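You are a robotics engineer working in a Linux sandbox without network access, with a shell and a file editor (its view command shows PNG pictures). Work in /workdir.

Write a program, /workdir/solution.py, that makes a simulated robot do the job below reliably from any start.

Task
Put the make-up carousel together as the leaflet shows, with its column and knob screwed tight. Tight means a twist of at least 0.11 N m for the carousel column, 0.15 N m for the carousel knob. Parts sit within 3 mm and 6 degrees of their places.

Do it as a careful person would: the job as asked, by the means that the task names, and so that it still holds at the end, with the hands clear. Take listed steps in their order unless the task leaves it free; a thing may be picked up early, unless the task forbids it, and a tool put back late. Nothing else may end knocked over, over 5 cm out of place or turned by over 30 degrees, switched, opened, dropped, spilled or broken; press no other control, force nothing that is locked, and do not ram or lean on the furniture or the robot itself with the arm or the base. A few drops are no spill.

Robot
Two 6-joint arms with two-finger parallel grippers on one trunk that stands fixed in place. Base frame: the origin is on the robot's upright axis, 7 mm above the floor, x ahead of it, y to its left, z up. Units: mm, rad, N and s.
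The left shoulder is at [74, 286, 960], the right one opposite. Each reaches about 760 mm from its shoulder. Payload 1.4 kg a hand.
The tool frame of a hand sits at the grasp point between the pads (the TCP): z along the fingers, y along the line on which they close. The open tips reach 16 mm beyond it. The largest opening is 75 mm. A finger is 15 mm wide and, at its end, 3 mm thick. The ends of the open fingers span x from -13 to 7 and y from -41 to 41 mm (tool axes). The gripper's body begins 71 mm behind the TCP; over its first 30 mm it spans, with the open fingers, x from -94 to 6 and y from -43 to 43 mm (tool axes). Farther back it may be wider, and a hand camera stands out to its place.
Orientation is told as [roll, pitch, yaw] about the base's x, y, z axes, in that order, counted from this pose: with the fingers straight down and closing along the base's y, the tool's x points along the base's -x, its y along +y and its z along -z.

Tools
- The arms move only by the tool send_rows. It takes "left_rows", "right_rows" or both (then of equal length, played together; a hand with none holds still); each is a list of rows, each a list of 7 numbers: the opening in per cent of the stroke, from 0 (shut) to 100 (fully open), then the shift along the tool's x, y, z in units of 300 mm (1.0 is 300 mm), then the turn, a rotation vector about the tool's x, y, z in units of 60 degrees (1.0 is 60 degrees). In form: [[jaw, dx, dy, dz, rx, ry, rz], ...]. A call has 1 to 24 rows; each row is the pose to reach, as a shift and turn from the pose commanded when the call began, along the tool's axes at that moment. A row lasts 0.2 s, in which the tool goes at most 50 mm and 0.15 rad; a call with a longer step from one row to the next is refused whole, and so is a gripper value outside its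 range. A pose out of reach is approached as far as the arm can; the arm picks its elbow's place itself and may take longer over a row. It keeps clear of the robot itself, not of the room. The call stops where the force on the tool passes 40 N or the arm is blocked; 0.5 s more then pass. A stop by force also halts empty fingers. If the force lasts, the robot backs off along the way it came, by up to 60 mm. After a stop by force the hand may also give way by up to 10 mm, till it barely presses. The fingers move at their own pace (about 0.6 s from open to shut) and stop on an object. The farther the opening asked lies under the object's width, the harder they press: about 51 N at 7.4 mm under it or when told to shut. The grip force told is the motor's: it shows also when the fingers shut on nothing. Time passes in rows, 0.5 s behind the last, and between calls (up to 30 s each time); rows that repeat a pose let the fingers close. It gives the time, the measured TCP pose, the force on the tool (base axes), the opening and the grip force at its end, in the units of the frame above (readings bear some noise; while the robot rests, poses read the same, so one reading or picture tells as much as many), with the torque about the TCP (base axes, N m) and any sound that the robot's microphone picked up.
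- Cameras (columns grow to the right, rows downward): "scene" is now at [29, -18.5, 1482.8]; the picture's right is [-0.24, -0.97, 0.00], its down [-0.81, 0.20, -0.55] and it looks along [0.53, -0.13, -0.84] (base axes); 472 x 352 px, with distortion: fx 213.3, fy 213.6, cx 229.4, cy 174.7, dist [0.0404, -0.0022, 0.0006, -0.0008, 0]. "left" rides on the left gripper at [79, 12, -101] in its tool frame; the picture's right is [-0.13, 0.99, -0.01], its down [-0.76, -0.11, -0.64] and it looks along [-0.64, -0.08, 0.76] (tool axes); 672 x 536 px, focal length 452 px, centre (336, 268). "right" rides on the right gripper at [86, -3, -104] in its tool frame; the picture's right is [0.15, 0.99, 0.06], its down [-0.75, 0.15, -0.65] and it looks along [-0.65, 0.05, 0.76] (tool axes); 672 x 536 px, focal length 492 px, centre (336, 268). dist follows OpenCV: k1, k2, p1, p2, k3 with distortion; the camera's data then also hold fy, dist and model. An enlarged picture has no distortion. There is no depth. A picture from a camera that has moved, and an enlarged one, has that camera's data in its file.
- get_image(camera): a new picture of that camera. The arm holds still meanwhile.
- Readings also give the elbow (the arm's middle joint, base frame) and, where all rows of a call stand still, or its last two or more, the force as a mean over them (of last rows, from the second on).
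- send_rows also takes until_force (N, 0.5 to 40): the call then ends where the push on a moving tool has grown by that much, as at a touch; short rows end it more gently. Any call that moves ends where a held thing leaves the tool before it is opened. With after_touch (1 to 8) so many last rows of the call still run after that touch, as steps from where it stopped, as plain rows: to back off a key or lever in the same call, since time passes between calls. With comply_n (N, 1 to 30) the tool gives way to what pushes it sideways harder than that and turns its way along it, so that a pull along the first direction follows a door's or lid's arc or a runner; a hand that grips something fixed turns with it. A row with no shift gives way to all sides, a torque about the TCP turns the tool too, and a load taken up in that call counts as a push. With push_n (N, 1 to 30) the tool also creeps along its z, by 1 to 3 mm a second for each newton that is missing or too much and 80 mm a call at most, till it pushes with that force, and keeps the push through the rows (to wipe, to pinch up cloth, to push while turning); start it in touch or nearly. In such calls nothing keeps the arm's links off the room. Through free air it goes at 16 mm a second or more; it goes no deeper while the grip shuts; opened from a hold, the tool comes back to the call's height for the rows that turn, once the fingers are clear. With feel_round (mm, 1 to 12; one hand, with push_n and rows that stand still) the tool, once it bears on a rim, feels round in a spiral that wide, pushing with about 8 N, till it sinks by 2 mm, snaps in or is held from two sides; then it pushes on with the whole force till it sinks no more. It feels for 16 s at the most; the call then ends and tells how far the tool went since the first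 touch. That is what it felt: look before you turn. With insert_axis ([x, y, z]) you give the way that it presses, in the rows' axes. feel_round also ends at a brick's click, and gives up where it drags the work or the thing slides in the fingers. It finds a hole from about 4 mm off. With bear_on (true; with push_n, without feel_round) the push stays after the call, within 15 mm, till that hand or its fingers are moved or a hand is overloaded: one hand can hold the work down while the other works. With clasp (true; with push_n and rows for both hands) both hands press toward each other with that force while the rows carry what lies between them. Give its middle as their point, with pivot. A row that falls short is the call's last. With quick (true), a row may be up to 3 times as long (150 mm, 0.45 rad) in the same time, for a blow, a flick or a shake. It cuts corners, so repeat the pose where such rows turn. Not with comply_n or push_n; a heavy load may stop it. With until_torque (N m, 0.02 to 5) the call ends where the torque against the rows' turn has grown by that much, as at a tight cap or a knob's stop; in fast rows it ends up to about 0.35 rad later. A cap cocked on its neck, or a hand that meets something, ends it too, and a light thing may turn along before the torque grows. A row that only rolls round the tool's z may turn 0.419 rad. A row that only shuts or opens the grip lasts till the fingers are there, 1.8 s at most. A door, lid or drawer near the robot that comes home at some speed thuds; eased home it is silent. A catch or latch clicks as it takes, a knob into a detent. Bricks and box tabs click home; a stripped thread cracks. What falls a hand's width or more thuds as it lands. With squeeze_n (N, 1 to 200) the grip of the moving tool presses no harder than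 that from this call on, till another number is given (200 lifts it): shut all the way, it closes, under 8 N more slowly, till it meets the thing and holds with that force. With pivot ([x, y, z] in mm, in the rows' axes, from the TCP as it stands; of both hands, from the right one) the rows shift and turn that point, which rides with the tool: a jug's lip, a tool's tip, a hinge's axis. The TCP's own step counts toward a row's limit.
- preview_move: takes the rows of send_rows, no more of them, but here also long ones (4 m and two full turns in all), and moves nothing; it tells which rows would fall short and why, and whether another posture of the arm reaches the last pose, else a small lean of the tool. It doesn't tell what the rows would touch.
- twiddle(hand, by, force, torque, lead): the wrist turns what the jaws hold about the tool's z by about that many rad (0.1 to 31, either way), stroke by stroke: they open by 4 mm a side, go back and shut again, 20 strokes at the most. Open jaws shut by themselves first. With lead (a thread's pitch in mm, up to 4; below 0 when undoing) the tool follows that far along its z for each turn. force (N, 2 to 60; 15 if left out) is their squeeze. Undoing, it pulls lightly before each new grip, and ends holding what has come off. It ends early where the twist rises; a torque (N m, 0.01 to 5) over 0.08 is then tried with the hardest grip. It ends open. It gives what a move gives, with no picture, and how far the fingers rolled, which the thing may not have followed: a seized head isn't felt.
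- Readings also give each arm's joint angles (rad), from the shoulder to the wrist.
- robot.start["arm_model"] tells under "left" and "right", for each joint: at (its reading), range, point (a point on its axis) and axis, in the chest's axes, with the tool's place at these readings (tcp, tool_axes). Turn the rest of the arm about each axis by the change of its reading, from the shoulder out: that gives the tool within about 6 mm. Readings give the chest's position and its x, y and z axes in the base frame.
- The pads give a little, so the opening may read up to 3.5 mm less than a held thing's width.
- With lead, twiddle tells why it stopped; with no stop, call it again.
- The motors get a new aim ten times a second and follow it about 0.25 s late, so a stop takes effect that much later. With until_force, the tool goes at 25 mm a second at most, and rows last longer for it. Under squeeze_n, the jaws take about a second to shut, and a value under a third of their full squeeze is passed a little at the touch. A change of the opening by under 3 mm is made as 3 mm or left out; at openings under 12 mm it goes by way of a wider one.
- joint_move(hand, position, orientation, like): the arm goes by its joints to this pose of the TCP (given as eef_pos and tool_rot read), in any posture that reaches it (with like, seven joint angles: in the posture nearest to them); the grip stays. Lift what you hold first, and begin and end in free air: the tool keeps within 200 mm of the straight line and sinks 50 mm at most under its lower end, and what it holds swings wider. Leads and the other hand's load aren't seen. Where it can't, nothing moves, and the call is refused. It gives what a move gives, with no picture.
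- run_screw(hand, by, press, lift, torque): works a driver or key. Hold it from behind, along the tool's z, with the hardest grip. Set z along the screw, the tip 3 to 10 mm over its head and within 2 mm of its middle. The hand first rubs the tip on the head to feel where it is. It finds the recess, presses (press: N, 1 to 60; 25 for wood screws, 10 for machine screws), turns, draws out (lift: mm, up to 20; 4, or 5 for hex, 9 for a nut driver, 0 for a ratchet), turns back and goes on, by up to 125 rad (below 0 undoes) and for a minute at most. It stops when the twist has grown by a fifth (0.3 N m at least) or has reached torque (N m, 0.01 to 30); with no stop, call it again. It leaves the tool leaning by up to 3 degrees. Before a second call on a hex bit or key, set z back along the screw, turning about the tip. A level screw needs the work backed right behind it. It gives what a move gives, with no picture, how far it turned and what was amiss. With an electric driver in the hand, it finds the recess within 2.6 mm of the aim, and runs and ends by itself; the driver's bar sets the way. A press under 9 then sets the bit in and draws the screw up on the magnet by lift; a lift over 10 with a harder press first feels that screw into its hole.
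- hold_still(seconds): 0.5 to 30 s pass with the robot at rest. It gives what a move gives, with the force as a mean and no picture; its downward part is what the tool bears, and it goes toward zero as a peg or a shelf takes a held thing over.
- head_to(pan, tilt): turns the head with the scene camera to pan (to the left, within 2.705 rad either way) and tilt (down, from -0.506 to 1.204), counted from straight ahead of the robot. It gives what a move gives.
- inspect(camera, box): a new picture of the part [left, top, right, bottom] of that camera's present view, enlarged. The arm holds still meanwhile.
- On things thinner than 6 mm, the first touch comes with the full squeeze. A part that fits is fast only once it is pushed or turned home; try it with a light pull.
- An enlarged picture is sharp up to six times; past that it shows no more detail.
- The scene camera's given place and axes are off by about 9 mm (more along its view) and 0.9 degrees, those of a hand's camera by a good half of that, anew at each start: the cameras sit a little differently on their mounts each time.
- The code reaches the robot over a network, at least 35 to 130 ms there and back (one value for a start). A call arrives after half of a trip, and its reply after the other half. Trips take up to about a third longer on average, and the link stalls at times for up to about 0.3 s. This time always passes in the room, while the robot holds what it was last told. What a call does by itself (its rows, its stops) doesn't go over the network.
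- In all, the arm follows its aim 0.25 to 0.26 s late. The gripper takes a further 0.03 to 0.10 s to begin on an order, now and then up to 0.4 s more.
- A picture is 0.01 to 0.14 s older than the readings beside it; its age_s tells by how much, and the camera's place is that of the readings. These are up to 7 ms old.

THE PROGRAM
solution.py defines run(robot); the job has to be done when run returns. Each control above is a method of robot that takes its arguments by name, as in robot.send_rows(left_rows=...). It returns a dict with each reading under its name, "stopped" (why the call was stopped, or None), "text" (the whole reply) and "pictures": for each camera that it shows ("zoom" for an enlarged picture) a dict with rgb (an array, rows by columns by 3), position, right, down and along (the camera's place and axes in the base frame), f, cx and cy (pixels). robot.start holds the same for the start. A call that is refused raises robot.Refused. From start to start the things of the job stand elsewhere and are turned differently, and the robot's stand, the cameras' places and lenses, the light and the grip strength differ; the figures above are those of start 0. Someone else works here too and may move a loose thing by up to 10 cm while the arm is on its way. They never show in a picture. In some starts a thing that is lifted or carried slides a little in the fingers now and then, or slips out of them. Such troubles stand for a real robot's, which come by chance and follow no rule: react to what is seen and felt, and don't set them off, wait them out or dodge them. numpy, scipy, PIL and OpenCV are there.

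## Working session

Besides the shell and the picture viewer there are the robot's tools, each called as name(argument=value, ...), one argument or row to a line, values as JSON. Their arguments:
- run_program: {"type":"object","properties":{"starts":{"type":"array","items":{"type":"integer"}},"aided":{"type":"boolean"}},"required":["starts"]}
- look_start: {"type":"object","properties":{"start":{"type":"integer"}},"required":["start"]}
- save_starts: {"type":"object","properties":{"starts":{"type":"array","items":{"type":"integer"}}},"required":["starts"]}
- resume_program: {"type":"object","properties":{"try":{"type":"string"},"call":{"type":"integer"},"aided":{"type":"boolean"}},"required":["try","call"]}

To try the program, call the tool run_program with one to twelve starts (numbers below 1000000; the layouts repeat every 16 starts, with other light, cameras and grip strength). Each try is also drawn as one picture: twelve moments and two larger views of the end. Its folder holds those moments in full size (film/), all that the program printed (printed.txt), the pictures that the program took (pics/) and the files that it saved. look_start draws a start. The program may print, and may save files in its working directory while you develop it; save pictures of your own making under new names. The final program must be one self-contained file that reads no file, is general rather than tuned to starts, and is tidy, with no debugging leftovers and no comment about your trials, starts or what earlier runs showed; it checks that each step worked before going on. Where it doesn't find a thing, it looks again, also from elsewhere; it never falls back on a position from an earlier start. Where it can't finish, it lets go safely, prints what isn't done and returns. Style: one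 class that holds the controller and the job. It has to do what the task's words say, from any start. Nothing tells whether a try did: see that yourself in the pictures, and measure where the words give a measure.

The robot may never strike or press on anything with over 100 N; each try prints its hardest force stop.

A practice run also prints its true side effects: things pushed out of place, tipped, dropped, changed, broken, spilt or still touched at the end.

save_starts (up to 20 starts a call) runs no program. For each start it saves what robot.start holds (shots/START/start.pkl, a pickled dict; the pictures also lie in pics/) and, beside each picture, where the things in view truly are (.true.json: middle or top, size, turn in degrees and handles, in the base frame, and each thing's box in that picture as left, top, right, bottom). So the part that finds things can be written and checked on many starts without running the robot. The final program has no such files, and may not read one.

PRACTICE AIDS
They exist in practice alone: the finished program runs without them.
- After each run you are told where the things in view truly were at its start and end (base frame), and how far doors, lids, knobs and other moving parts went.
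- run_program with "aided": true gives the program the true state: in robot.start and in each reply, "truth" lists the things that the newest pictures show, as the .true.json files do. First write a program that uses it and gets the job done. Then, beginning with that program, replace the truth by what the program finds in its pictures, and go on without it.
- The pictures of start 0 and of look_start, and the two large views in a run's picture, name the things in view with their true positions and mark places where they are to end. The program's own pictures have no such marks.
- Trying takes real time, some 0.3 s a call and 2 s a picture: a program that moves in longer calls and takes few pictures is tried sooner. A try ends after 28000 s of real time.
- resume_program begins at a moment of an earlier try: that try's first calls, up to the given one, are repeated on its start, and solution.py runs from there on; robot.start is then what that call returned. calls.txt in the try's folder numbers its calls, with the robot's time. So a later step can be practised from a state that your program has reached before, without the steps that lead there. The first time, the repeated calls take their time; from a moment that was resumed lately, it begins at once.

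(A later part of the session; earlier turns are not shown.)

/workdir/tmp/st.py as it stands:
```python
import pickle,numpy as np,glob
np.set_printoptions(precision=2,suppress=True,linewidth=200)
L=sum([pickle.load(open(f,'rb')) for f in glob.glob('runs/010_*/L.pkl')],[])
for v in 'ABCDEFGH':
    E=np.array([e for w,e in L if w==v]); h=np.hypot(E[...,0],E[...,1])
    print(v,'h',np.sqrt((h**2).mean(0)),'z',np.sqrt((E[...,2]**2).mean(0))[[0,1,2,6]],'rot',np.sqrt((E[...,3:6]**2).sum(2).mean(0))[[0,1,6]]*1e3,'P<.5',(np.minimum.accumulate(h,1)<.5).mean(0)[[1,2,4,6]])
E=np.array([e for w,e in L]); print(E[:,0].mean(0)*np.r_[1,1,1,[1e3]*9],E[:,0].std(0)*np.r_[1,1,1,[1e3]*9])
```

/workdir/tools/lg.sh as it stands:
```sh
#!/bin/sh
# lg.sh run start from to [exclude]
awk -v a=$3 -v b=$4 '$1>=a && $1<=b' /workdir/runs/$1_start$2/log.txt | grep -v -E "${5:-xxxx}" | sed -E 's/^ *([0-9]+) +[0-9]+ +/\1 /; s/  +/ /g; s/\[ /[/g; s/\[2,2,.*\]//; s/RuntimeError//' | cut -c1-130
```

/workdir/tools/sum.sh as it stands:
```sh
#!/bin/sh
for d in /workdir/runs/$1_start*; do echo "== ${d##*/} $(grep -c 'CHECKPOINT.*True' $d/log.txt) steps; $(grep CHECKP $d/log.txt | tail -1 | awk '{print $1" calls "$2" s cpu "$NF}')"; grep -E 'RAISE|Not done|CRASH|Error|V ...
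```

run_program(
  starts=[1079,1039,1005,1019,1010,1012,1056,1061,1022,1014,1017,1018],
  aided=true,
)

```text
start 1079: the program ran to its end; ended at 1337 s after 1023 calls; force stops 0; side effects: none; picture: runs/038_start1079/film.png
truly, at the start (base frame, mm): carousel foot middle [675.0, -159.0, 766.0], turned 88.0 degrees; ball ring middle [449.0, -200.0, 747.0], turned -110.0 degrees; lower carousel tier middle [643.0, 90.0, 766.0], turned -92.0 degrees; carousel divider middle [448.0, -298.0, 776.0], turned 167.0 degrees; carousel divider middle [430.0, -344.0, 776.0], turned 178.0 degrees; carousel divider middle [432.0, -367.0, 776.0], turned 167.0 degrees; carousel divider middle [422.0, -387.0, 776.0], turned 170.0 degrees; carousel divider middle [416.0, -422.0, 776.0], turned -9.0 degrees; carousel divider middle [409.0, -471.0, 776.0], turned -13.0 degrees; upper carousel tier middle [597.0, -381.0, 752.0], turned -3.0 degrees; brush cup middle [565.0, 200.0, 772.0], turned 25.0 degrees; brush cup middle [471.0, 54.0, 772.0], turned 27.0 degrees; brush cup middle [406.0, 108.0, 772.0], turned -128.0 degrees; carousel column middle [469.0, -115.0, 757.0], turned -71.0 degrees; carousel knob middle [479.0, 138.0, 755.0], turned -154.0 degrees; boxed mascara middle [446.0, -599.0, 751.0], turned -52.0 degrees
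truly, at the end (base frame, mm): lower carousel tier middle [464.0, -62.0, 792.0], turned -154.0 degrees; carousel divider middle [515.0, -36.0, 798.0], turned -154.0 degrees; carousel divider middle [416.0, -30.0, 798.0], turned 146.0 degrees; carousel divider middle [467.0, -4.0, 798.0], turned -93.0 degrees; carousel divider middle [460.0, -120.0, 798.0], turned -94.0 degrees; carousel divider middle [412.0, -87.0, 798.0], turned 26.0 degrees; upper carousel tier middle [463.0, -61.0, 904.0], turned 27.0 degrees; brush cup middle [440.0, -17.0, 929.0], turned 36.0 degrees; brush cup middle [511.0, -64.0, 929.0], turned 3.0 degrees; brush cup middle [435.0, -103.0, 929.0], turned -57.0 degrees; carousel knob middle [464.0, -62.0, 926.0], turned -48.0 degrees; bamboo tray middle [425.0, 607.0, 758.0], turned -47.0 degrees; boxed mascara middle [446.0, -599.0, 751.0], turned -52.0 degrees; divider holder middle [428.0, -385.0, 753.0], turned -103.0 degrees; pink gift box right front ear middle [434.0, -783.0, 743.0], turned to -0.0 degrees (shut 90.0, open 0.0)
truly, parts that move: pink gift box right front ear turns from 90 (shut) to 0 (open) degrees: -0 at the start, -0 to -0 on the way, -0 at the end

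start 1039: the program ran to its end; ended at 833 s after 637 calls; force stops 0; side effects: none; picture: runs/038_start1039/film.png
truly, at the start (base frame, mm): carousel foot middle [569.0, -68.0, 771.0], turned 163.0 degrees; ball ring middle [341.0, -261.0, 753.0], turned 75.0 degrees; lower carousel tier middle [629.0, 177.0, 771.0], turned 3.0 degrees; carousel divider middle [435.0, -290.0, 780.0], turned -19.0 degrees; carousel divider middle [440.0, -312.0, 780.0], turned 156.0 degrees; carousel divider middle [409.0, -362.0, 780.0], turned 165.0 degrees; carousel divider middle [396.0, -375.0, 780.0], turned 163.0 degrees; carousel divider middle [373.0, -426.0, 780.0], turned 166.0 degrees; carousel divider middle [380.0, -448.0, 780.0], turned -19.0 degrees; upper carousel tier middle [578.0, -357.0, 757.0], turned -157.0 degrees; brush cup middle [505.0, 308.0, 777.0], turned 57.0 degrees; brush cup middle [431.0, 55.0, 777.0], turned 111.0 degrees; brush cup middle [591.0, 56.0, 777.0], turned -34.0 degrees; carousel column middle [532.0, -178.0, 762.0], turned 160.0 degrees; carousel knob middle [400.0, -58.0, 761.0], turned 13.0 degrees; divider holder middle [407.0, -369.0, 758.0], turned -109.0 degrees
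truly, at the end (base frame, mm): lower carousel tier middle [408.0, -130.0, 796.0], turned -33.0 degrees; carousel divider middle [456.0, -105.0, 801.0], turned 28.0 degrees; carousel divider middle [360.0, -155.0, 801.0], turned -153.0 degrees; carousel divider middle [410.0, -76.0, 801.0], turned -92.0 degrees; carousel divider middle [406.0, -186.0, 801.0], turned -93.0 degrees; carousel divider middle [362.0, -101.0, 801.0], turned 147.0 degrees; carousel divider middle [454.0, -159.0, 801.0], turned -33.0 degrees; upper carousel tier middle [578.0, -357.0, 757.0], turned -157.0 degrees; brush cup middle [505.0, 308.0, 777.0], turned 57.0 degrees; brush cup middle [431.0, 55.0, 777.0], turned 111.0 degrees; brush cup middle [591.0, 56.0, 777.0], turned -34.0 degrees; carousel column middle [524.0, -571.0, 780.0], turned 42.0 degrees; carousel knob middle [470.0, -405.0, 761.0], turned 12.0 degrees; pink gift box right front ear middle [301.0, -648.0, 749.0], turned to -0.0 degrees (shut 90.0, open 0.0); boxed mascara middle [364.0, -522.0, 757.0], turned -29.0 degrees; pink gift box right side middle [279.0, -754.0, 749.0], turned to 0.0 degrees (shut 90.0, open 0.0)
truly, parts that move: pink gift box right front ear turns from 90 (shut) to 0 (open) degrees: -0 at the start, -0 to -0 on the way, -0 at the end; pink gift box inner wall turns from 90 (shut) to 0 (open) degrees: -0 at the start, -0 to -0 on the way, -0 at the end; pink gift box right side turns from 90 (shut) to 0 (open) degrees: 0 at the start, 0 to 0 on the way, 0 at the end

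start 1005: the program ran to its end; ended at 1343 s after 969 calls; force stops 0; side effects: none; picture: runs/038_start1005/film.png
truly, at the start (base frame, mm): carousel foot middle [624.0, -129.0, 768.0], turned 154.0 degrees; ball ring middle [484.0, -98.0, 749.0], turned 78.0 degrees; lower carousel tier middle [664.0, 157.0, 768.0], turned 28.0 degrees; carousel divider middle [362.0, -252.0, 777.0], turned -4.0 degrees; carousel divider middle [352.0, -302.0, 777.0], turned 171.0 degrees; carousel divider middle [358.0, -336.0, 777.0], turned 169.0 degrees; carousel divider middle [355.0, -357.0, 777.0], turned 176.0 degrees; carousel divider middle [333.0, -379.0, 777.0], turned -179.0 degrees; carousel divider middle [350.0, -427.0, 777.0], turned -4.0 degrees; upper carousel tier middle [568.0, -357.0, 753.0], turned -29.0 degrees; brush cup middle [518.0, 5.0, 774.0], turned -75.0 degrees; brush cup middle [411.0, 163.0, 774.0], turned -144.0 degrees; brush cup middle [464.0, 221.0, 774.0], turned -86.0 degrees; carousel column middle [429.0, -190.0, 759.0], turned 0.0 degrees; carousel knob middle [435.0, 289.0, 757.0], turned 142.0 degrees; divider holder middle [356.0, -340.0, 754.0], turned -94.0 degrees
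truly, at the end (base frame, mm): lower carousel tier middle [420.0, -119.0, 794.0], turned 26.0 degrees; carousel divider middle [423.0, -61.0, 799.0], turned 86.0 degrees; carousel divider middle [416.0, -175.0, 799.0], turned -94.0 degrees; carousel divider middle [373.0, -87.0, 799.0], turned 146.0 degrees; carousel divider middle [369.0, -144.0, 799.0], turned -154.0 degrees; upper carousel tier middle [420.0, -119.0, 904.0], turned -35.0 degrees; brush cup middle [440.0, -163.0, 929.0], turned -98.0 degrees; brush cup middle [448.0, -79.0, 929.0], turned -163.0 degrees; brush cup middle [371.0, -115.0, 929.0], turned -161.0 degrees; carousel knob middle [420.0, -119.0, 926.0], turned 100.0 degrees; pink gift box right front ear middle [314.0, -687.0, 745.0], turned to -0.0 degrees (shut 90.0, open 0.0); boxed mascara middle [407.0, -516.0, 753.0], turned -25.0 degrees; pink gift box right side middle [296.0, -793.0, 745.0], turned to 0.0 degrees (shut 90.0, open 0.0); pink gift box inner wall middle [434.0, -649.0, 745.0], turned to -0.0 degrees (shut 90.0, open 0.0); pink gift box wall top middle [429.0, -677.0, 745.0], turned to -0.0 degrees (shut 90.0, open 0.0); divider holder middle [357.0, -339.0, 754.0], turned -95.0 degrees
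truly, parts that move: pink gift box right front ear turns from 90 (shut) to 0 (open) degrees: -0 at the start, -0 to -0 on the way, -0 at the end; pink gift box right side turns from 90 (shut) to 0 (open) degrees: 0 at the start, 0 to 0 on the way, 0 at the end; pink gift box inner wall turns from 90 (shut) to 0 (open) degrees: -0 at the start, -0 to -0 on the way, -0 at the end; pink gift box wall top turns from 90 (shut) to 0 (open) degrees: -0 at the start, -0 to -0 on the way, -0 at the end

start 1019: the program ran to its end; ended at 1499 s after 1193 calls; force stops 0; side effects: none; picture: runs/038_start1019/film.png
truly, at the start (base frame, mm): carousel foot middle [638.0, -33.0, 766.0], turned -80.0 degrees; ball ring middle [470.0, -156.0, 747.0], turned 55.0 degrees; lower carousel tier middle [634.0, 237.0, 766.0], turned -110.0 degrees; carousel divider middle [491.0, -220.0, 775.0], turned 19.0 degrees; carousel divider middle [479.0, -271.0, 775.0], turned -168.0 degrees; carousel divider middle [508.0, -307.0, 775.0], turned -163.0 degrees; carousel divider middle [526.0, -320.0, 775.0], turned -161.0 degrees; carousel divider middle [534.0, -341.0, 775.0], turned -170.0 degrees; carousel divider middle [567.0, -369.0, 775.0], turned -169.0 degrees; upper carousel tier middle [671.0, -259.0, 751.0], turned 154.0 degrees; brush cup middle [486.0, 287.0, 772.0], turned -33.0 degrees; brush cup middle [664.0, 89.0, 772.0], turned 175.0 degrees; brush cup middle [464.0, 97.0, 772.0], turned -39.0 degrees; carousel column middle [749.0, -47.0, 756.0], turned 64.0 degrees; carousel knob middle [472.0, -68.0, 755.0], turned 170.0 degrees; boxed mascara middle [509.0, -579.0, 751.0], turned 41.0 degrees
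truly, at the end (base frame, mm): lower carousel tier middle [498.0, -44.0, 792.0], turned -93.0 degrees; carousel divider middle [447.0, -70.0, 797.0], turned -153.0 degrees; carousel divider middle [501.0, 13.0, 797.0], turned -93.0 degrees; carousel divider middle [450.0, -13.0, 797.0], turned 147.0 degrees; carousel divider middle [495.0, -102.0, 797.0], turned -93.0 degrees; upper carousel tier middle [498.0, -44.0, 903.0], turned -153.0 degrees; brush cup middle [525.0, -2.0, 928.0], turned -161.0 degrees; brush cup middle [520.0, -87.0, 928.0], turned 142.0 degrees; brush cup middle [449.0, -40.0, 928.0], turned -39.0 degrees; carousel knob middle [498.0, -44.0, 925.0], turned 81.0 degrees; bamboo tray middle [432.0, 702.0, 758.0], turned -45.0 degrees; boxed mascara middle [509.0, -579.0, 751.0], turned 41.0 degrees; pink gift box right front ear middle [485.0, -686.0, 742.0], turned to -0.0 degrees (shut 90.0, open 0.0)
truly, parts that move: pink gift box right front ear turns from 90 (shut) to 0 (open) degrees: -0 at the start, -0 to -0 on the way, -0 at the end

start 1010: the program ran to its end; ended at 181 s after 138 calls; force stops 0; side effects: none; picture: runs/038_start1010/film.png
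truly, at the start (base frame, mm): carousel foot middle [461.0, -151.0, 767.0], turned 79.0 degrees; ball ring middle [481.0, -508.0, 749.0], turned 175.0 degrees; lower carousel tier middle [718.0, -5.0, 767.0], turned 172.0 degrees; carousel divider middle [462.0, -337.0, 775.0], turned 143.0 degrees; carousel divider middle [430.0, -351.0, 775.0], turned 137.0 degrees; carousel divider middle [446.0, -392.0, 775.0], turned 163.0 degrees; carousel divider middle [420.0, -423.0, 775.0], turned 156.0 degrees; carousel divider middle [377.0, -434.0, 775.0], turned 146.0 degrees; carousel divider middle [383.0, -473.0, 775.0], turned 145.0 degrees; upper carousel tier middle [632.0, -348.0, 753.0], turned 124.0 degrees; brush cup middle [473.0, 228.0, 772.0], turned 115.0 degrees; brush cup middle [582.0, 19.0, 772.0], turned -142.0 degrees; brush cup middle [585.0, 204.0, 772.0], turned -152.0 degrees; carousel column middle [558.0, 146.0, 758.0], turned 10.0 degrees; carousel knob middle [445.0, -25.0, 757.0], turned -133.0 degrees; divider holder middle [416.0, -415.0, 754.0], turned -122.0 degrees
truly, at the end (base frame, mm): carousel foot middle [447.0, -97.0, 767.0], turned 79.0 degrees; ball ring middle [512.0, -443.0, 749.0], turned 175.0 degrees; lower carousel tier middle [718.0, -5.0, 767.0], turned 172.0 degrees; carousel divider middle [462.0, -337.0, 775.0], turned 143.0 degrees; carousel divider middle [446.0, -392.0, 775.0], turned 163.0 degrees; carousel divider middle [420.0, -423.0, 775.0], turned 156.0 degrees; carousel divider middle [377.0, -434.0, 775.0], turned 146.0 degrees; carousel divider middle [383.0, -473.0, 775.0], turned 145.0 degrees; upper carousel tier middle [632.0, -348.0, 753.0], turned 124.0 degrees; brush cup middle [473.0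, 228.0, 772.0], turned 115.0 degrees; brush cup middle [582.0, 19.0, 772.0], turned -142.0 degrees; brush cup middle [585.0, 204.0, 772.0], turned -152.0 degrees; carousel column middle [558.0, 146.0, 758.0], turned 10.0 degrees; carousel knob middle [458.0, -269.0, 757.0], turned 135.0 degrees; pink gift box right front ear middle [330.0, -747.0, 745.0], turned to -0.0 degrees (shut 90.0, open 0.0); boxed mascara middle [441.0, -576.0, 755.0], turned 1.0 degrees
truly, parts that move: pink gift box right front ear turns from 90 (shut) to 0 (open) degrees: -0 at the start, -0 to -0 on the way, -0 at the end

start 1012: the program ran to its end; ended at 1457 s after 1133 calls; force stops 0; side effects: none; picture: runs/038_start1012/film.png
truly, at the start (base frame, mm): carousel foot middle [605.0, 53.0, 755.0], turned 85.0 degrees; ball ring middle [435.0, 123.0, 737.0], turned 119.0 degrees; lower carousel tier middle [562.0, 310.0, 755.0], turned -38.0 degrees; carousel divider middle [463.0, -171.0, 764.0], turned -159.0 degrees; carousel divider middle [486.0, -205.0, 764.0], turned -154.0 degrees; carousel divider middle [502.0, -230.0, 764.0], turned -157.0 degrees; carousel divider middle [510.0, -258.0, 764.0], turned -162.0 degrees; carousel divider middle [505.0, -302.0, 764.0], turned -164.0 degrees; carousel divider middle [530.0, -325.0, 764.0], turned -163.0 degrees; upper carousel tier middle [732.0, -175.0, 742.0], turned -132.0 degrees; brush cup middle [415.0, 202.0, 761.0], turned 166.0 degrees; brush cup middle [359.0, 390.0, 761.0], turned -112.0 degrees; brush cup middle [370.0, 458.0, 761.0], turned -2.0 degrees; carousel column middle [429.0, -78.0, 746.0], turned -11.0 degrees; carousel knob middle [432.0, 59.0, 745.0], turned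 -97.0 degrees; pink gift box right front ear middle [526.0, -538.0, 733.0], turned to -0.0 degrees (shut 90.0, open 0.0)
truly, at the end (base frame, mm): lower carousel tier middle [454.0, -24.0, 780.0], turned -153.0 degrees; carousel divider middle [457.0, 29.0, 784.0], turned -93.0 degrees; carousel divider middle [409.0, 5.0, 784.0], turned 147.0 degrees; carousel divider middle [406.0, -48.0, 784.0], turned -153.0 degrees; carousel divider middle [450.0, -79.0, 784.0], turned -93.0 degrees; upper carousel tier middle [453.0, -25.0, 884.0], turned -94.0 degrees; brush cup middle [432.0, 16.0, 908.0], turned -108.0 degrees; brush cup middle [428.0, -63.0, 908.0], turned -112.0 degrees; brush cup middle [498.0, -28.0, 908.0], turned -156.0 degrees; carousel knob middle [454.0, -24.0, 904.0], turned 53.0 degrees; bamboo tray middle [284.0, 830.0, 749.0], turned -37.0 degrees; pink gift box right front ear middle [526.0, -538.0, 733.0], turned to -0.0 degrees (shut 90.0, open 0.0)
truly, parts that move: pink gift box right front ear turns from 90 (shut) to 0 (open) degrees: -0 at the start, -0 to -0 on the way, -0 at the end

start 1056: the program ran to its end; ended at 1422 s after 1036 calls; force stops 0; side effects: none; picture: runs/038_start1056/film.png
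truly, at the start (base frame, mm): carousel foot middle [601.0, -100.0, 759.0], turned -175.0 degrees; ball ring middle [451.0, -197.0, 739.0], turned 116.0 degrees; lower carousel tier middle [639.0, 126.0, 759.0], turned 135.0 degrees; carousel divider middle [396.0, -267.0, 769.0], turned 165.0 degrees; carousel divider middle [401.0, -326.0, 769.0], turned 161.0 degrees; carousel divider middle [392.0, -351.0, 769.0], turned 167.0 degrees; carousel divider middle [390.0, -373.0, 769.0], turned 159.0 degrees; carousel divider middle [375.0, -421.0, 769.0], turned 167.0 degrees; carousel divider middle [368.0, -445.0, 769.0], turned 158.0 degrees; upper carousel tier middle [632.0, -409.0, 744.0], turned -130.0 degrees; brush cup middle [476.0, -48.0, 765.0], turned -19.0 degrees; brush cup middle [422.0, 77.0, 765.0], turned -4.0 degrees; brush cup middle [440.0, 255.0, 765.0], turned -122.0 degrees; carousel column middle [598.0, -259.0, 749.0], turned -162.0 degrees; carousel knob middle [423.0, 18.0, 748.0], turned 19.0 degrees; divider holder middle [388.0, -368.0, 745.0], turned -103.0 degrees
truly, at the end (base frame, mm): lower carousel tier middle [437.0, -113.0, 786.0], turned 146.0 degrees; carousel divider middle [384.0, -139.0, 791.0], turned -154.0 degrees; carousel divider middle [433.0, -173.0, 791.0], turned -94.0 degrees; carousel divider middle [388.0, -81.0, 791.0], turned 146.0 degrees; carousel divider middle [441.0, -54.0, 791.0], turned -94.0 degrees; upper carousel tier middle [436.0, -114.0, 900.0], turned -154.0 degrees; brush cup middle [458.0, -159.0, 926.0], turned -36.0 degrees; brush cup middle [386.0, -110.0, 926.0], turned -22.0 degrees; brush cup middle [463.0, -72.0, 926.0], turned -106.0 degrees; carousel knob middle [437.0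, -113.0, 923.0], turned 62.0 degrees; pink gift box right front ear middle [362.0, -744.0, 735.0], turned to -0.0 degrees (shut 90.0, open 0.0); boxed mascara middle [450.0, -611.0, 743.0], turned -6.0 degrees; bamboo tray middle [447.0, 643.0, 749.0], turned -51.0 degrees; divider holder middle [388.0, -368.0, 745.0], turned -104.0 degrees; pink gift box inner wall middle [479.0, -698.0, 735.0], turned to -0.0 degrees (shut 90.0, open 0.0); pink gift box right side middle [351.0, -851.0, 735.0], turned to 0.0 degrees (shut 90.0, open 0.0)
truly, parts that move: pink gift box right front ear turns from 90 (shut) to 0 (open) degrees: -0 at the start, -0 to -0 on the way, -0 at the end; pink gift box inner wall turns from 90 (shut) to 0 (open) degrees: -0 at the start, -0 to -0 on the way, -0 at the end; pink gift box right side turns from 90 (shut) to 0 (open) degrees: 0 at the start, 0 to 0 on the way, 0 at the end

start 1061: the program ran to its end; ended at 1407 s after 1075 calls; force stops 0; side effects: none; picture: runs/038_start1061/film.png
truly, at the start (base frame, mm): carousel foot middle [524.0, 145.0, 764.0], turned -95.0 degrees; ball ring middle [410.0, 78.0, 745.0], turned -147.0 degrees; lower carousel tier middle [571.0, 388.0, 764.0], turned 5.0 degrees; carousel divider middle [444.0, -117.0, 773.0], turned 9.0 degrees; carousel divider middle [437.0, -163.0, 773.0], turned 178.0 degrees; carousel divider middle [455.0, -185.0, 773.0], turned -171.0 degrees; carousel divider middle [437.0, -206.0, 773.0], turned -178.0 degrees; carousel divider middle [465.0, -252.0, 773.0], turned -171.0 degrees; carousel divider middle [446.0, -271.0, 773.0], turned -172.0 degrees; upper carousel tier middle [644.0, -82.0, 750.0], turned 176.0 degrees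; brush cup middle [695.0, 95.0, 770.0], turned 24.0 degrees; brush cup middle [371.0, 197.0, 770.0], turned -68.0 degrees; brush cup middle [416.0, 265.0, 770.0], turned -59.0 degrees; carousel column middle [682.0, 214.0, 755.0], turned 141.0 degrees; carousel knob middle [516.0, -42.0, 754.0], turned 7.0 degrees; divider holder middle [457.0, -201.0, 751.0], turned -81.0 degrees
truly, at the end (base frame, mm): lower carousel tier middle [432.0, 68.0, 789.0], turned -94.0 degrees; carousel divider middle [386.0, 99.0, 794.0], turned -34.0 degrees; carousel divider middle [436.0, 125.0, 794.0], turned -94.0 degrees; carousel divider middle [382.0, 44.0, 794.0], turned -154.0 degrees; carousel divider middle [428.0, 13.0, 794.0], turned -93.0 degrees; upper carousel tier middle [433.0, 69.0, 898.0], turned -154.0 degrees; brush cup middle [453.0, 27.0, 922.0], turned -52.0 degrees; brush cup middle [385.0, 73.0, 922.0], turned -148.0 degrees; brush cup middle [459.0, 108.0, 922.0], turned 47.0 degrees; carousel knob middle [432.0, 68.0, 919.0], turned -145.0 degrees; bamboo tray middle [242.0, 814.0, 757.0], turned -35.0 degrees; pink gift box right front ear middle [539.0, -543.0, 741.0], turned to -0.0 degrees (shut 90.0, open 0.0)
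truly, parts that move: pink gift box right front ear turns from 90 (shut) to 0 (open) degrees: -0 at the start, -0 to -0 on the way, -0 at the end

start 1022: the program ran to its end; ended at 1533 s after 1121 calls; force stops 0; side effects: none; picture: runs/038_start1022/film.png
truly, at the start (base frame, mm): carousel foot middle [560.0, 164.0, 753.0], turned -12.0 degrees; ball ring middle [477.0, 16.0, 736.0], turned 5.0 degrees; lower carousel tier middle [498.0, 441.0, 753.0], turned 95.0 degrees; carousel divider middle [486.0, -101.0, 761.0], turned -148.0 degrees; carousel divider middle [498.0, -127.0, 761.0], turned -145.0 degrees; carousel divider middle [487.0, -170.0, 761.0], turned -149.0 degrees; carousel divider middle [527.0, -206.0, 761.0], turned -149.0 degrees; carousel divider middle [548.0, -235.0, 761.0], turned -155.0 degrees; carousel divider middle [564.0, -249.0, 761.0], turned 32.0 degrees; upper carousel tier middle [679.0, -76.0, 740.0], turned 170.0 degrees; brush cup middle [361.0, 213.0, 759.0], turned 153.0 degrees; brush cup middle [297.0, 353.0, 759.0], turned 172.0 degrees; brush cup middle [338.0, 454.0, 759.0], turned -16.0 degrees; carousel column middle [392.0, -45.0, 743.0], turned -164.0 degrees; carousel knob middle [563.0, 284.0, 743.0], turned 167.0 degrees; pink gift box right front ear middle [579.0, -509.0, 732.0], turned to -0.0 degrees (shut 90.0, open 0.0)
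truly, at the end (base frame, mm): lower carousel tier middle [419.0, 90.0, 776.0], turned 84.0 degrees; carousel divider middle [372.0, 69.0, 781.0], turned -156.0 degrees; carousel divider middle [414.0, 38.0, 781.0], turned -95.0 degrees; carousel divider middle [377.0, 120.0, 781.0], turned 144.0 degrees; carousel divider middle [424.0, 141.0, 781.0], turned -96.0 degrees; upper carousel tier middle [420.0, 90.0, 877.0], turned -97.0 degrees; brush cup middle [402.0, 130.0, 900.0], turned -49.0 degrees; brush cup middle [464.0, 85.0, 900.0], turned -69.0 degrees; brush cup middle [393.0, 54.0, 900.0], turned 142.0 degrees; carousel knob middle [419.0, 90.0, 896.0], turned -81.0 degrees; bamboo tray middle [182.0, 823.0, 747.0], turned -31.0 degrees
truly, parts that move: pink gift box right front ear turns from 90 (shut) to 0 (open) degrees: -0 at the start, -0 to -0 on the way, -0 at the end

start 1014: the program ran to its end; ended at 1354 s after 1046 calls; force stops 0; side effects: none; picture: runs/038_start1014/film.png
truly, at the start (base frame, mm): carousel foot middle [530.0, -2.0, 757.0], turned -29.0 degrees; ball ring middle [728.0, 77.0, 737.0], turned 0.0 degrees; lower carousel tier middle [646.0, 286.0, 757.0], turned -75.0 degrees; carousel divider middle [468.0, -185.0, 767.0], turned 177.0 degrees; carousel divider middle [449.0, -222.0, 767.0], turned -178.0 degrees; carousel divider middle [441.0, -271.0, 767.0], turned 175.0 degrees; carousel divider middle [436.0, -293.0, 767.0], turned 178.0 degrees; carousel divider middle [430.0, -353.0, 767.0], turned 175.0 degrees; carousel divider middle [431.0, -380.0, 767.0], turned -5.0 degrees; upper carousel tier middle [741.0, -314.0, 742.0], turned 117.0 degrees; brush cup middle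 [452.0, 310.0, 763.0], turned 91.0 degrees; brush cup middle [470.0, 225.0, 763.0], turned 162.0 degrees; brush cup middle [397.0, 395.0, 763.0], turned 123.0 degrees; carousel column middle [653.0, -145.0, 747.0], turned -1.0 degrees; carousel knob middle [378.0, 122.0, 746.0], turned -45.0 degrees; divider holder middle [439.0, -289.0, 743.0], turned -95.0 degrees
truly, at the end (base frame, mm): lower carousel tier middle [441.0, -58.0, 784.0], turned -94.0 degrees; carousel divider middle [437.0, -117.0, 789.0], turned -94.0 degrees; carousel divider middle [444.0, 2.0, 789.0], turned -93.0 degrees; carousel divider middle [391.0, -26.0, 789.0], turned 146.0 degrees; carousel divider middle [388.0, -85.0, 789.0], turned -154.0 degrees; upper carousel tier middle [441.0, -58.0, 900.0], turned -155.0 degrees; brush cup middle [463.0, -105.0, 926.0], turned -17.0 degrees; brush cup middle [391.0, -53.0, 926.0], turned 2.0 degrees; brush cup middle [470.0, -16.0, 926.0], turned 144.0 degrees; carousel knob middle [441.0, -58.0, 923.0], turned 65.0 degrees; pink gift box right front ear middle [439.0, -617.0, 732.0], turned to -0.0 degrees (shut 90.0, open 0.0); bamboo tray middle [367.0, 771.0, 747.0], turned -44.0 degrees; pink gift box right side middle [440.0, -724.0, 732.0], turned to 0.0 degrees (shut 90.0, open 0.0); boxed mascara middle [492.0, -422.0, 741.0], turned 35.0 degrees
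truly, parts that move: pink gift box right front ear turns from 90 (shut) to 0 (open) degrees: -0 at the start, -0 to -0 on the way, -0 at the end; pink gift box right side turns from 90 (shut) to 0 (open) degrees: 0 at the start, 0 to 0 on the way, 0 at the end

start 1017: the program ran to its end; ended at 1556 s after 1144 calls; force stops 0; side effects: none; picture: runs/038_start1017/film.png
truly, at the start (base frame, mm): carousel foot middle [554.0, -35.0, 761.0], turned -35.0 degrees; ball ring middle [368.0, 106.0, 742.0], turned 3.0 degrees; lower carousel tier middle [605.0, 216.0, 761.0], turned -175.0 degrees; carousel divider middle [361.0, -284.0, 770.0], turned -144.0 degrees; carousel divider middle [373.0, -315.0, 770.0], turned -151.0 degrees; carousel divider middle [409.0, -350.0, 770.0], turned 23.0 degrees; carousel divider middle [423.0, -382.0, 770.0], turned -157.0 degrees; carousel divider middle [430.0, -406.0, 770.0], turned -151.0 degrees; carousel divider middle [465.0, -430.0, 770.0], turned -172.0 degrees; upper carousel tier middle [600.0, -339.0, 747.0], turned -133.0 degrees; brush cup middle [366.0, 206.0, 767.0], turned 61.0 degrees; brush cup middle [441.0, 151.0, 767.0], turned -61.0 degrees; brush cup middle [417.0, 275.0, 767.0], turned -47.0 degrees; carousel column middle [371.0, -120.0, 752.0], turned 143.0 degrees; carousel knob middle [379.0, -45.0, 751.0], turned -145.0 degrees; divider holder middle [416.0, -366.0, 748.0], turned -67.0 degrees
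truly, at the end (base frame, mm): lower carousel tier middle [388.0, -121.0, 787.0], turned 145.0 degrees; carousel divider middle [342.0, -88.0, 792.0], turned 145.0 degrees; carousel divider middle [383.0, -178.0, 792.0], turned 85.0 degrees; carousel divider middle [394.0, -65.0, 792.0], turned -95.0 degrees; carousel divider middle [337.0, -145.0, 792.0], turned -155.0 degrees; upper carousel tier middle [389.0, -122.0, 897.0], turned -95.0 degrees; brush cup middle [438.0, -126.0, 922.0], turned -20.0 degrees; brush cup middle [368.0, -77.0, 922.0], turned -38.0 degrees; brush cup middle [361.0, -162.0, 922.0], turned -39.0 degrees; carousel knob middle [388.0, -121.0, 919.0], turned -46.0 degrees; boxed mascara middle [358.0, -578.0, 747.0], turned 52.0 degrees; bamboo tray middle [374.0, 670.0, 754.0], turned -48.0 degrees; pink gift box right front ear middle [358.0, -719.0, 738.0], turned to -0.0 degrees (shut 90.0, open 0.0); divider holder middle [415.0, -365.0, 748.0], turned -67.0 degrees; pink gift box inner wall middle [473.0, -668.0, 738.0], turned to -0.0 degrees (shut 90.0, open 0.0); pink gift box right side middle [352.0, -826.0, 738.0], turned to 0.0 degrees (shut 90.0, open 0.0)
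truly, parts that move: pink gift box right front ear turns from 90 (shut) to 0 (open) degrees: -0 at the start, -0 to -0 on the way, -0 at the end; pink gift box inner wall turns from 90 (shut) to 0 (open) degrees: -0 at the start, -0 to -0 on the way, -0 at the end; pink gift box right side turns from 90 (shut) to 0 (open) degrees: 0 at the start, 0 to 0 on the way, 0 at the end

start 1018: the program ran to its end; ended at 1309 s after 997 calls; force stops 0; side effects: none; picture: runs/038_start1018/film.png
truly, at the start (base frame, mm): carousel foot middle [555.0, 28.0, 760.0], turned -96.0 degrees; ball ring middle [380.0, 83.0, 742.0], turned 167.0 degrees; lower carousel tier middle [585.0, 235.0, 760.0], turned -76.0 degrees; carousel divider middle [536.0, -226.0, 769.0], turned 0.0 degrees; carousel divider middle [560.0, -244.0, 769.0], turned -167.0 degrees; carousel divider middle [516.0, -270.0, 769.0], turned -171.0 degrees; carousel divider middle [512.0, -317.0, 769.0], turned 1.0 degrees; carousel divider middle [520.0, -370.0, 769.0], turned -179.0 degrees; carousel divider middle [537.0, -390.0, 769.0], turned 0.0 degrees; upper carousel tier middle [778.0, -203.0, 747.0], turned -141.0 degrees; brush cup middle [406.0, 297.0, 766.0], turned 80.0 degrees; brush cup middle [385.0, 182.0, 766.0], turned -160.0 degrees; brush cup middle [552.0, 375.0, 766.0], turned 13.0 degrees; carousel column middle [550.0, -120.0, 752.0], turned -168.0 degrees; carousel knob middle [711.0, 41.0, 750.0], turned -35.0 degrees; pink gift box right front ear middle [473.0, -641.0, 739.0], turned to -0.0 degrees (shut 90.0, open 0.0)
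truly, at the end (base frame, mm): lower carousel tier middle [436.0, -37.0, 784.0], turned -95.0 degrees; carousel divider middle [392.0, -6.0, 789.0], turned -35.0 degrees; carousel divider middle [431.0, -90.0, 789.0], turned -95.0 degrees; carousel divider middle [387.0, -59.0, 789.0], turned 25.0 degrees; carousel divider middle [440.0, 16.0, 789.0], turned -95.0 degrees; upper carousel tier middle [436.0, -37.0, 888.0], turned -95.0 degrees; brush cup middle [410.0, -75.0, 911.0], turned 81.0 degrees; brush cup middle [417.0, 4.0, 911.0], turned -59.0 degrees; brush cup middle [481.0, -41.0, 911.0], turned -66.0 degrees; carousel knob middle [436.0, -37.0, 908.0], turned -161.0 degrees; bamboo tray middle [325.0, 741.0, 754.0], turned -41.0 degrees; pink gift box right front ear middle [473.0, -641.0, 739.0], turned to -0.0 degrees (shut 90.0, open 0.0); pink gift box right side middle [480.0, -748.0, 739.0], turned to 0.0 degrees (shut 90.0, open 0.0)
truly, parts that move: pink gift box right front ear turns from 90 (shut) to 0 (open) degrees: -0 at the start, -0 to -0 on the way, -0 at the end; pink gift box right side turns from 90 (shut) to 0 (open) degrees: 0 at the start, 0 to 0 on the way, 0 at the end
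```

```bash
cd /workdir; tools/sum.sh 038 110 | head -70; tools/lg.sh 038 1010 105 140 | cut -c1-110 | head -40
```

```text
== 038_start1005 19 steps; 969 calls 1342 s cpu 71
== 038_start1010 3 steps; 138 calls 168 s cpu 22
99 165 ("the ring isn't where it should be")
5  108 168 ('the ring is out of reach')
138 168 PRINT Not done: fitting the ring, fitting the lower tier, fitting the divider, fitting the divider, f
== 038_start1012 19 steps; 1133 calls 1457 s cpu 75
542 628 ('the column has shifted in the fingers')
== 038_start1014 19 steps; 1046 calls 1353 s cpu 70
== 038_start1017 19 steps; 1144 calls 1556 s cpu 100
110 191 ('the right arm was stopped: stopped in row 6 (right hand): the held thing left the tool; the command
2  673 876 ('the left arm was stopped: stopped in row 5 (left hand): the held thing left the tool; the commanded
== 038_start1018 19 steps; 997 calls 1309 s cpu 72
== 038_start1019 19 steps; 1193 calls 1499 s cpu 83
5  497 605 ("the column can't be put in place as it is held")
== 038_start1022 19 steps; 1121 calls 1533 s cpu 79
== 038_start1039 11 steps; 637 calls 833 s cpu 83
472 542 ('the right arm was stopped: stopped in row 7 (right hand): the held thing left the tool; the command
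5  511 619 ("the column isn't as it seemed")
637 833 PRINT Not done: fitting the column, tightening the column, fitting the upper tier, fitting the knob, 
== 038_start1056 19 steps; 1036 calls 1422 s cpu 77
181 279 ('the left arm was stopped: stopped in row 5 (left hand): the held thing left the tool; the commanded
== 038_start1061 19 steps; 1075 calls 1406 s cpu 76
== 038_start1079 19 steps; 1023 calls 1336 s cpu 71
106 look H foo63 rin!11 low64 div83 div74 div66 div64 div63 div61 col53 upp71 kno51 cup75 cup67 cup67 hol52
106 found ring [0, 1, 2] 3s (2, [799.0, -49.0, 30.0], 0.74, True)
106 lay_on ring
106 take ring #1
106 examine ring
107 look H rin91(4.3,1d) low72(3.0,0d)
108 look H rin85(1.7,0d) low71
108 tow ring
108 RAISE ('the ring is out of reach')
108 PRINT Trouble: the ring is out of reach.
108 recover
108 survey
114 look H foo63 rin85(3.1,0d) low64 div84 div73 div67 div65 div62 div63 col52 upp71 kno52 cup75 cup67 cup68 h
114 lay_on ring
114 take ring #1
114 tow ring
114 RAISE ('the ring is out of reach')
114 PRINT Trouble: the ring is out of reach.
114 recover
114 survey
120 look H foo63 rin85(1.5,0d) low64 div83 div74 div67 div64 div62 div63 col54 upp71 kno52 cup75 cup67 cup69 h
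120 lay_on ring
120 take ring #1
120 tow ring
120 RAISE ('the ring is out of reach')
120 PRINT Trouble: the ring is out of reach.
120 recover
120 survey
126 look H foo62 rin85(1.3,0d) low64 div84 div73 div66 div65 div62 div63 col53 upp71 kno52 cup75 cup67 cup68 h
126 lay_on ring
126 take ring #1
126 tow ring
126 RAISE ('the ring is out of reach')
126 PRINT Trouble: the ring is out of reach.
126 recover
126 survey
132 look H foo63 rin86 low64 div84 div74 div67 div66 div63 div64 col53 upp71 kno53 cup75 cup67 cup68 hol52
132 lay_on ring
132 take ring #1
132 tow ring
```

```bash
cd /workdir && tools/lg.sh 038 1039 455 545 'jaw|lift' | cut -c1-125 | head -70; python - <<'E'
import cv2,numpy as np
a=cv2.imread('runs/038_start1010/o0114.jpg')[100:900,900:2000]
import glob
f=sorted(glob.glob('runs/038_start1039/o05*.jpg')); b=[x for x in f if cv2.imread(x).shape[1]>1900][0]; print(b)
b=cv2.imread(b)[100:900,900:2010]
cv2.imwrite('tmp/a.png',cv2.resize(np.hstack([a,b]),None,fx=.7,fy=.7,interpolation=cv2.INTER_AREA))
E
```

```text
455 look r 0.3 col57 upp67 kno57
458 settled 1 [0.1 -0.6 1. ] 0.8d lag [-1. 0. -2.] room 0.25
459 look r 0.8 col63 upp63 kno48
461 settled 1 [-1.2 0.4 -0.5] 0.1d lag [1. -1. -1.] room 0.24
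466 look r 0.6 col*59 upp68 kno59
467 look H col*67
467 set_down column #1
467 bring_over column #1 65
470 look r 0.1 col*71 hol57
471 look H col*?0
472 RAISE ('the right arm was stopped: stopped in row 7 (right hand): the held thing left the tool; the commanded pose is now
472 PRINT Trouble: the right arm was stopped: stopped in row 7 (right hand): the held thing left the tool; the commanded pose
472 recover
473 survey
480 look H low69 div66 div63 div67 div70 div66 div66 upp73 kno70 cup66 cup57 cup57 hol52
480 found column [0, 1, 2] 1s (0, [542.0, -592.0, 15.0], 0.02, True)
480 lay_on column
480 take column #1
480 examine column
481 look H col47
483 look r 0.6 col!31 kno54
486 look r 0.1 col!25 upp66 kno56
488 look r 0.0 col!33
490 look H col46
490 search column
493 look r 0.3 low71 div65 div67 div78 div66 div57 upp71 kno70 cup71 hol53
493 found column [0, 1, 2] 0s
495 look r 0.6 upp77 kno73 hol56
495 found column [0, 1, 2] 1s
497 look r 0.6 low71 div63 div63 upp71 cup67
497 found column [0, 1, 2] 2s
499 look r 0.3 upp73 kno67 hol63
499 found column [0, 1, 2] 2s
503 look l 1.8 low68 div70 div58 cup74 cup71
503 found column [0, 1, 2] 1s
505 look l 0.8 cup86
505 found column [0, 1, 2] 1s
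508 look l 0.7 cup79 cup73
508 found column [0, 1, 2] 1s
511 look l 0.7 cup83
511 found column [0, 1, 2] 0s
511 RAISE ("the column isn't as it seemed")
511 PRINT Trouble: the column isn't as it seemed.
511 recover
511 survey
518 look H low69 div64 div63 div68 div71 div65 div66 upp72 kno71 cup66 cup57 cup57 hol52
518 found column [0, 1] 1s (0, [542.0, -594.0, 15.0], 0.01, True)
518 lay_on column
518 take column #1
518 examine column
519 look H col46
521 look r 0.7 col!26 kno53
524 look r 0.8 col!21 upp65 kno57
526 look r 0.0 col!31
528 look H col48
528 search column
531 look r 0.2 low71 div65 div66 div76 div65 div57 upp71 kno72 cup73 hol53
533 look r 0.4 upp77 kno65 hol57
535 look r 0.6 low68 div61 div67 upp70 cup66
537 look r 0.3 upp74 kno67 hol64
541 look l 0.6 low71 div70 div58 cup77 cup67
543 look l 0.3 cup87
runs/038_start1039/o0518.jpg
```

View /workdir/tmp/a.png

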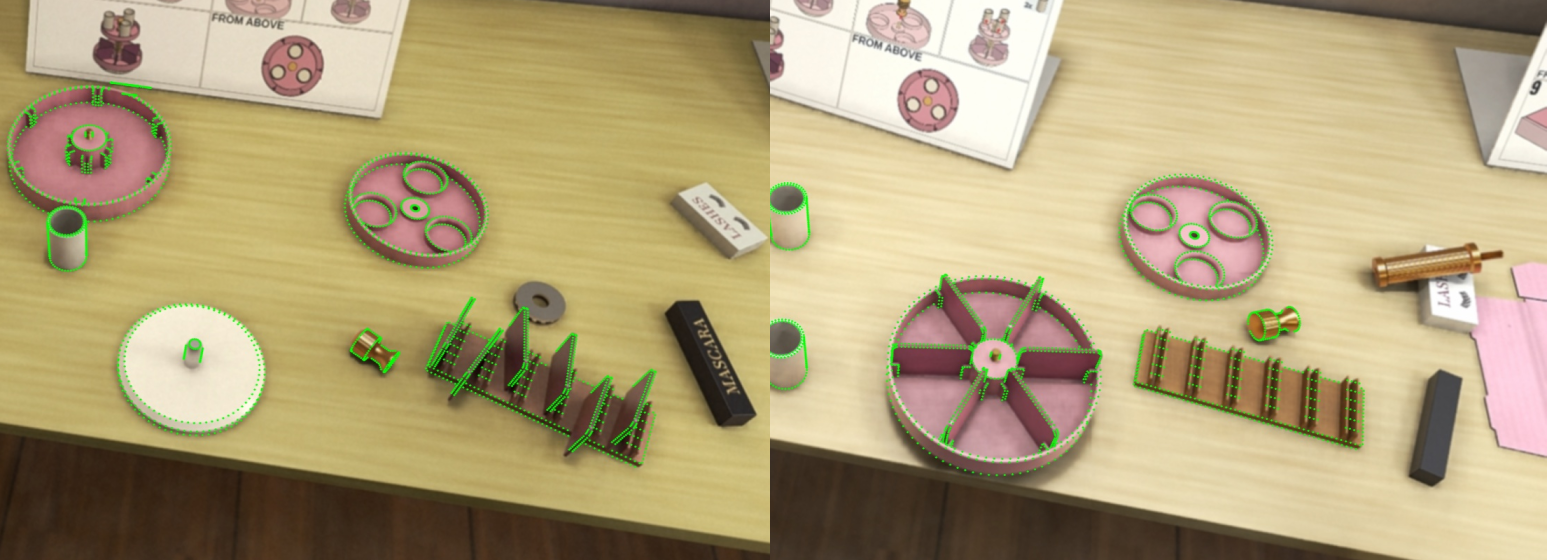

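```bash
cd /workdir && python tmp/f1.py 38 1010 106 ring 0 x | cut -c1-120; tools/lg.sh 038 1019 440 580 'jaw|lift|settled|look|PRINT|recover|survey' | cut -c1-105 | head -60; tools/lg.sh 038 1012 530 550 'jaw|lift' | cut -c1-110
```

```text
[([512.0, -443.0, 749.0], 175.0)]
0.53 78 [518.0, -443.0, 5.0] [0.0, 0.0, 1.0]  True 0.91 0.05 0.06 0.07
0.49 77 [842.0, -242.0, 5.0] [0.0, 0.0, 1.0]  False 0.17 0.8 0.83 0.87
0.4 77 [827.0, -236.0, 5.0] [0.0, 0.0, 1.0]  True 0.31 0.66 0.7 0.5
0.36 77 [845.0, -230.0, 5.0] [0.0, 0.0, 1.0]  False 0.2 0.77 0.84 0.67
440 offset insert [1.2 0. 1.9 -0.3 0.1 0.3]
440 let_go divider [502.2 13.6 30. ] [1,1,3,0.04,0.04,0.04] lower tier
445 check_seat divider right 0
445 offset sits [0. -0.4 -0.1 -1.4 0. 0.4]
445 CHECKPOINT lay_on ('divider',) True cpu 34
445 lay_on column
445 take column #1
445 tow column
445 reach_for right column [-6.8 6.5 -0.4] 42
465 tow column
465 reach_for right column [-7.5 2.2 -2.2] 42
485 pick column view #2
485 reach_for right column [-5.8 0. 39.8] 47.71
497 set_down column #1
497 bring_over column #1 65
497 RAISE ("the column can't be put in place as it is held")
499 set_down column #30
499 bring_over column #30 65
505 let_go column [581.9 -447.1 15.6] 
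517 lay_on column
517 take column #1
517 pick column view #2
517 reach_for right column [-7.8 0. 42.2] 47.69
531 set_down column #1
531 bring_over column #1 65
531 RAISE ("the column can't be put in place as it is held")
533 set_down column #30
533 bring_over column #30 65
539 let_go column [565.5 -481. 15.6] 
551 lay_on column
551 take column #1
551 pick column view #2
551 reach_for right column [-7.8 0. 42.1] 47.68
564 set_down column #1
564 bring_over column #1 65
564 RAISE ("the column can't be put in place as it is held")
566 set_down column #30
566 bring_over column #30 65
572 let_go column [566.2 -480.5 15.5] 
530 lowered 5.7 False [4.5 2.2 10.9 0.7 -2.4] [-3. 3. -19.]
531 wiggle left 3
534 lowered 5.7 False [9.5 5.1 9.8 1.4 -3.5] [-7. 4. -24.]
535 wiggle left 6
539 lowered 5.7 False [16.5 9.4 8.5 2.4 -4.6] [-13. 6. -30.]
539 offset insert [16.5 9.4 8.5 2.4 -4.6 -0. ]
541 look l 0.7 low64 div58 div62 div59 div68 col*!26 upp69
542 look H col*?58 low72
542 RAISE ('the column has shifted in the fingers')
542 PRINT Trouble: the column has shifted in the fingers.
542 recover
544 set_down column #30
544 bring_over column #30 65
546 look l 0.0 col*!34
547 look H col*71(18.6,14d)
548 settled 0 [-2.5 -0.6 -0.1] 0.4d lag [3. 0. -2.] room 0.33
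549 let_go column [483.4 398.9 0. ] 
```

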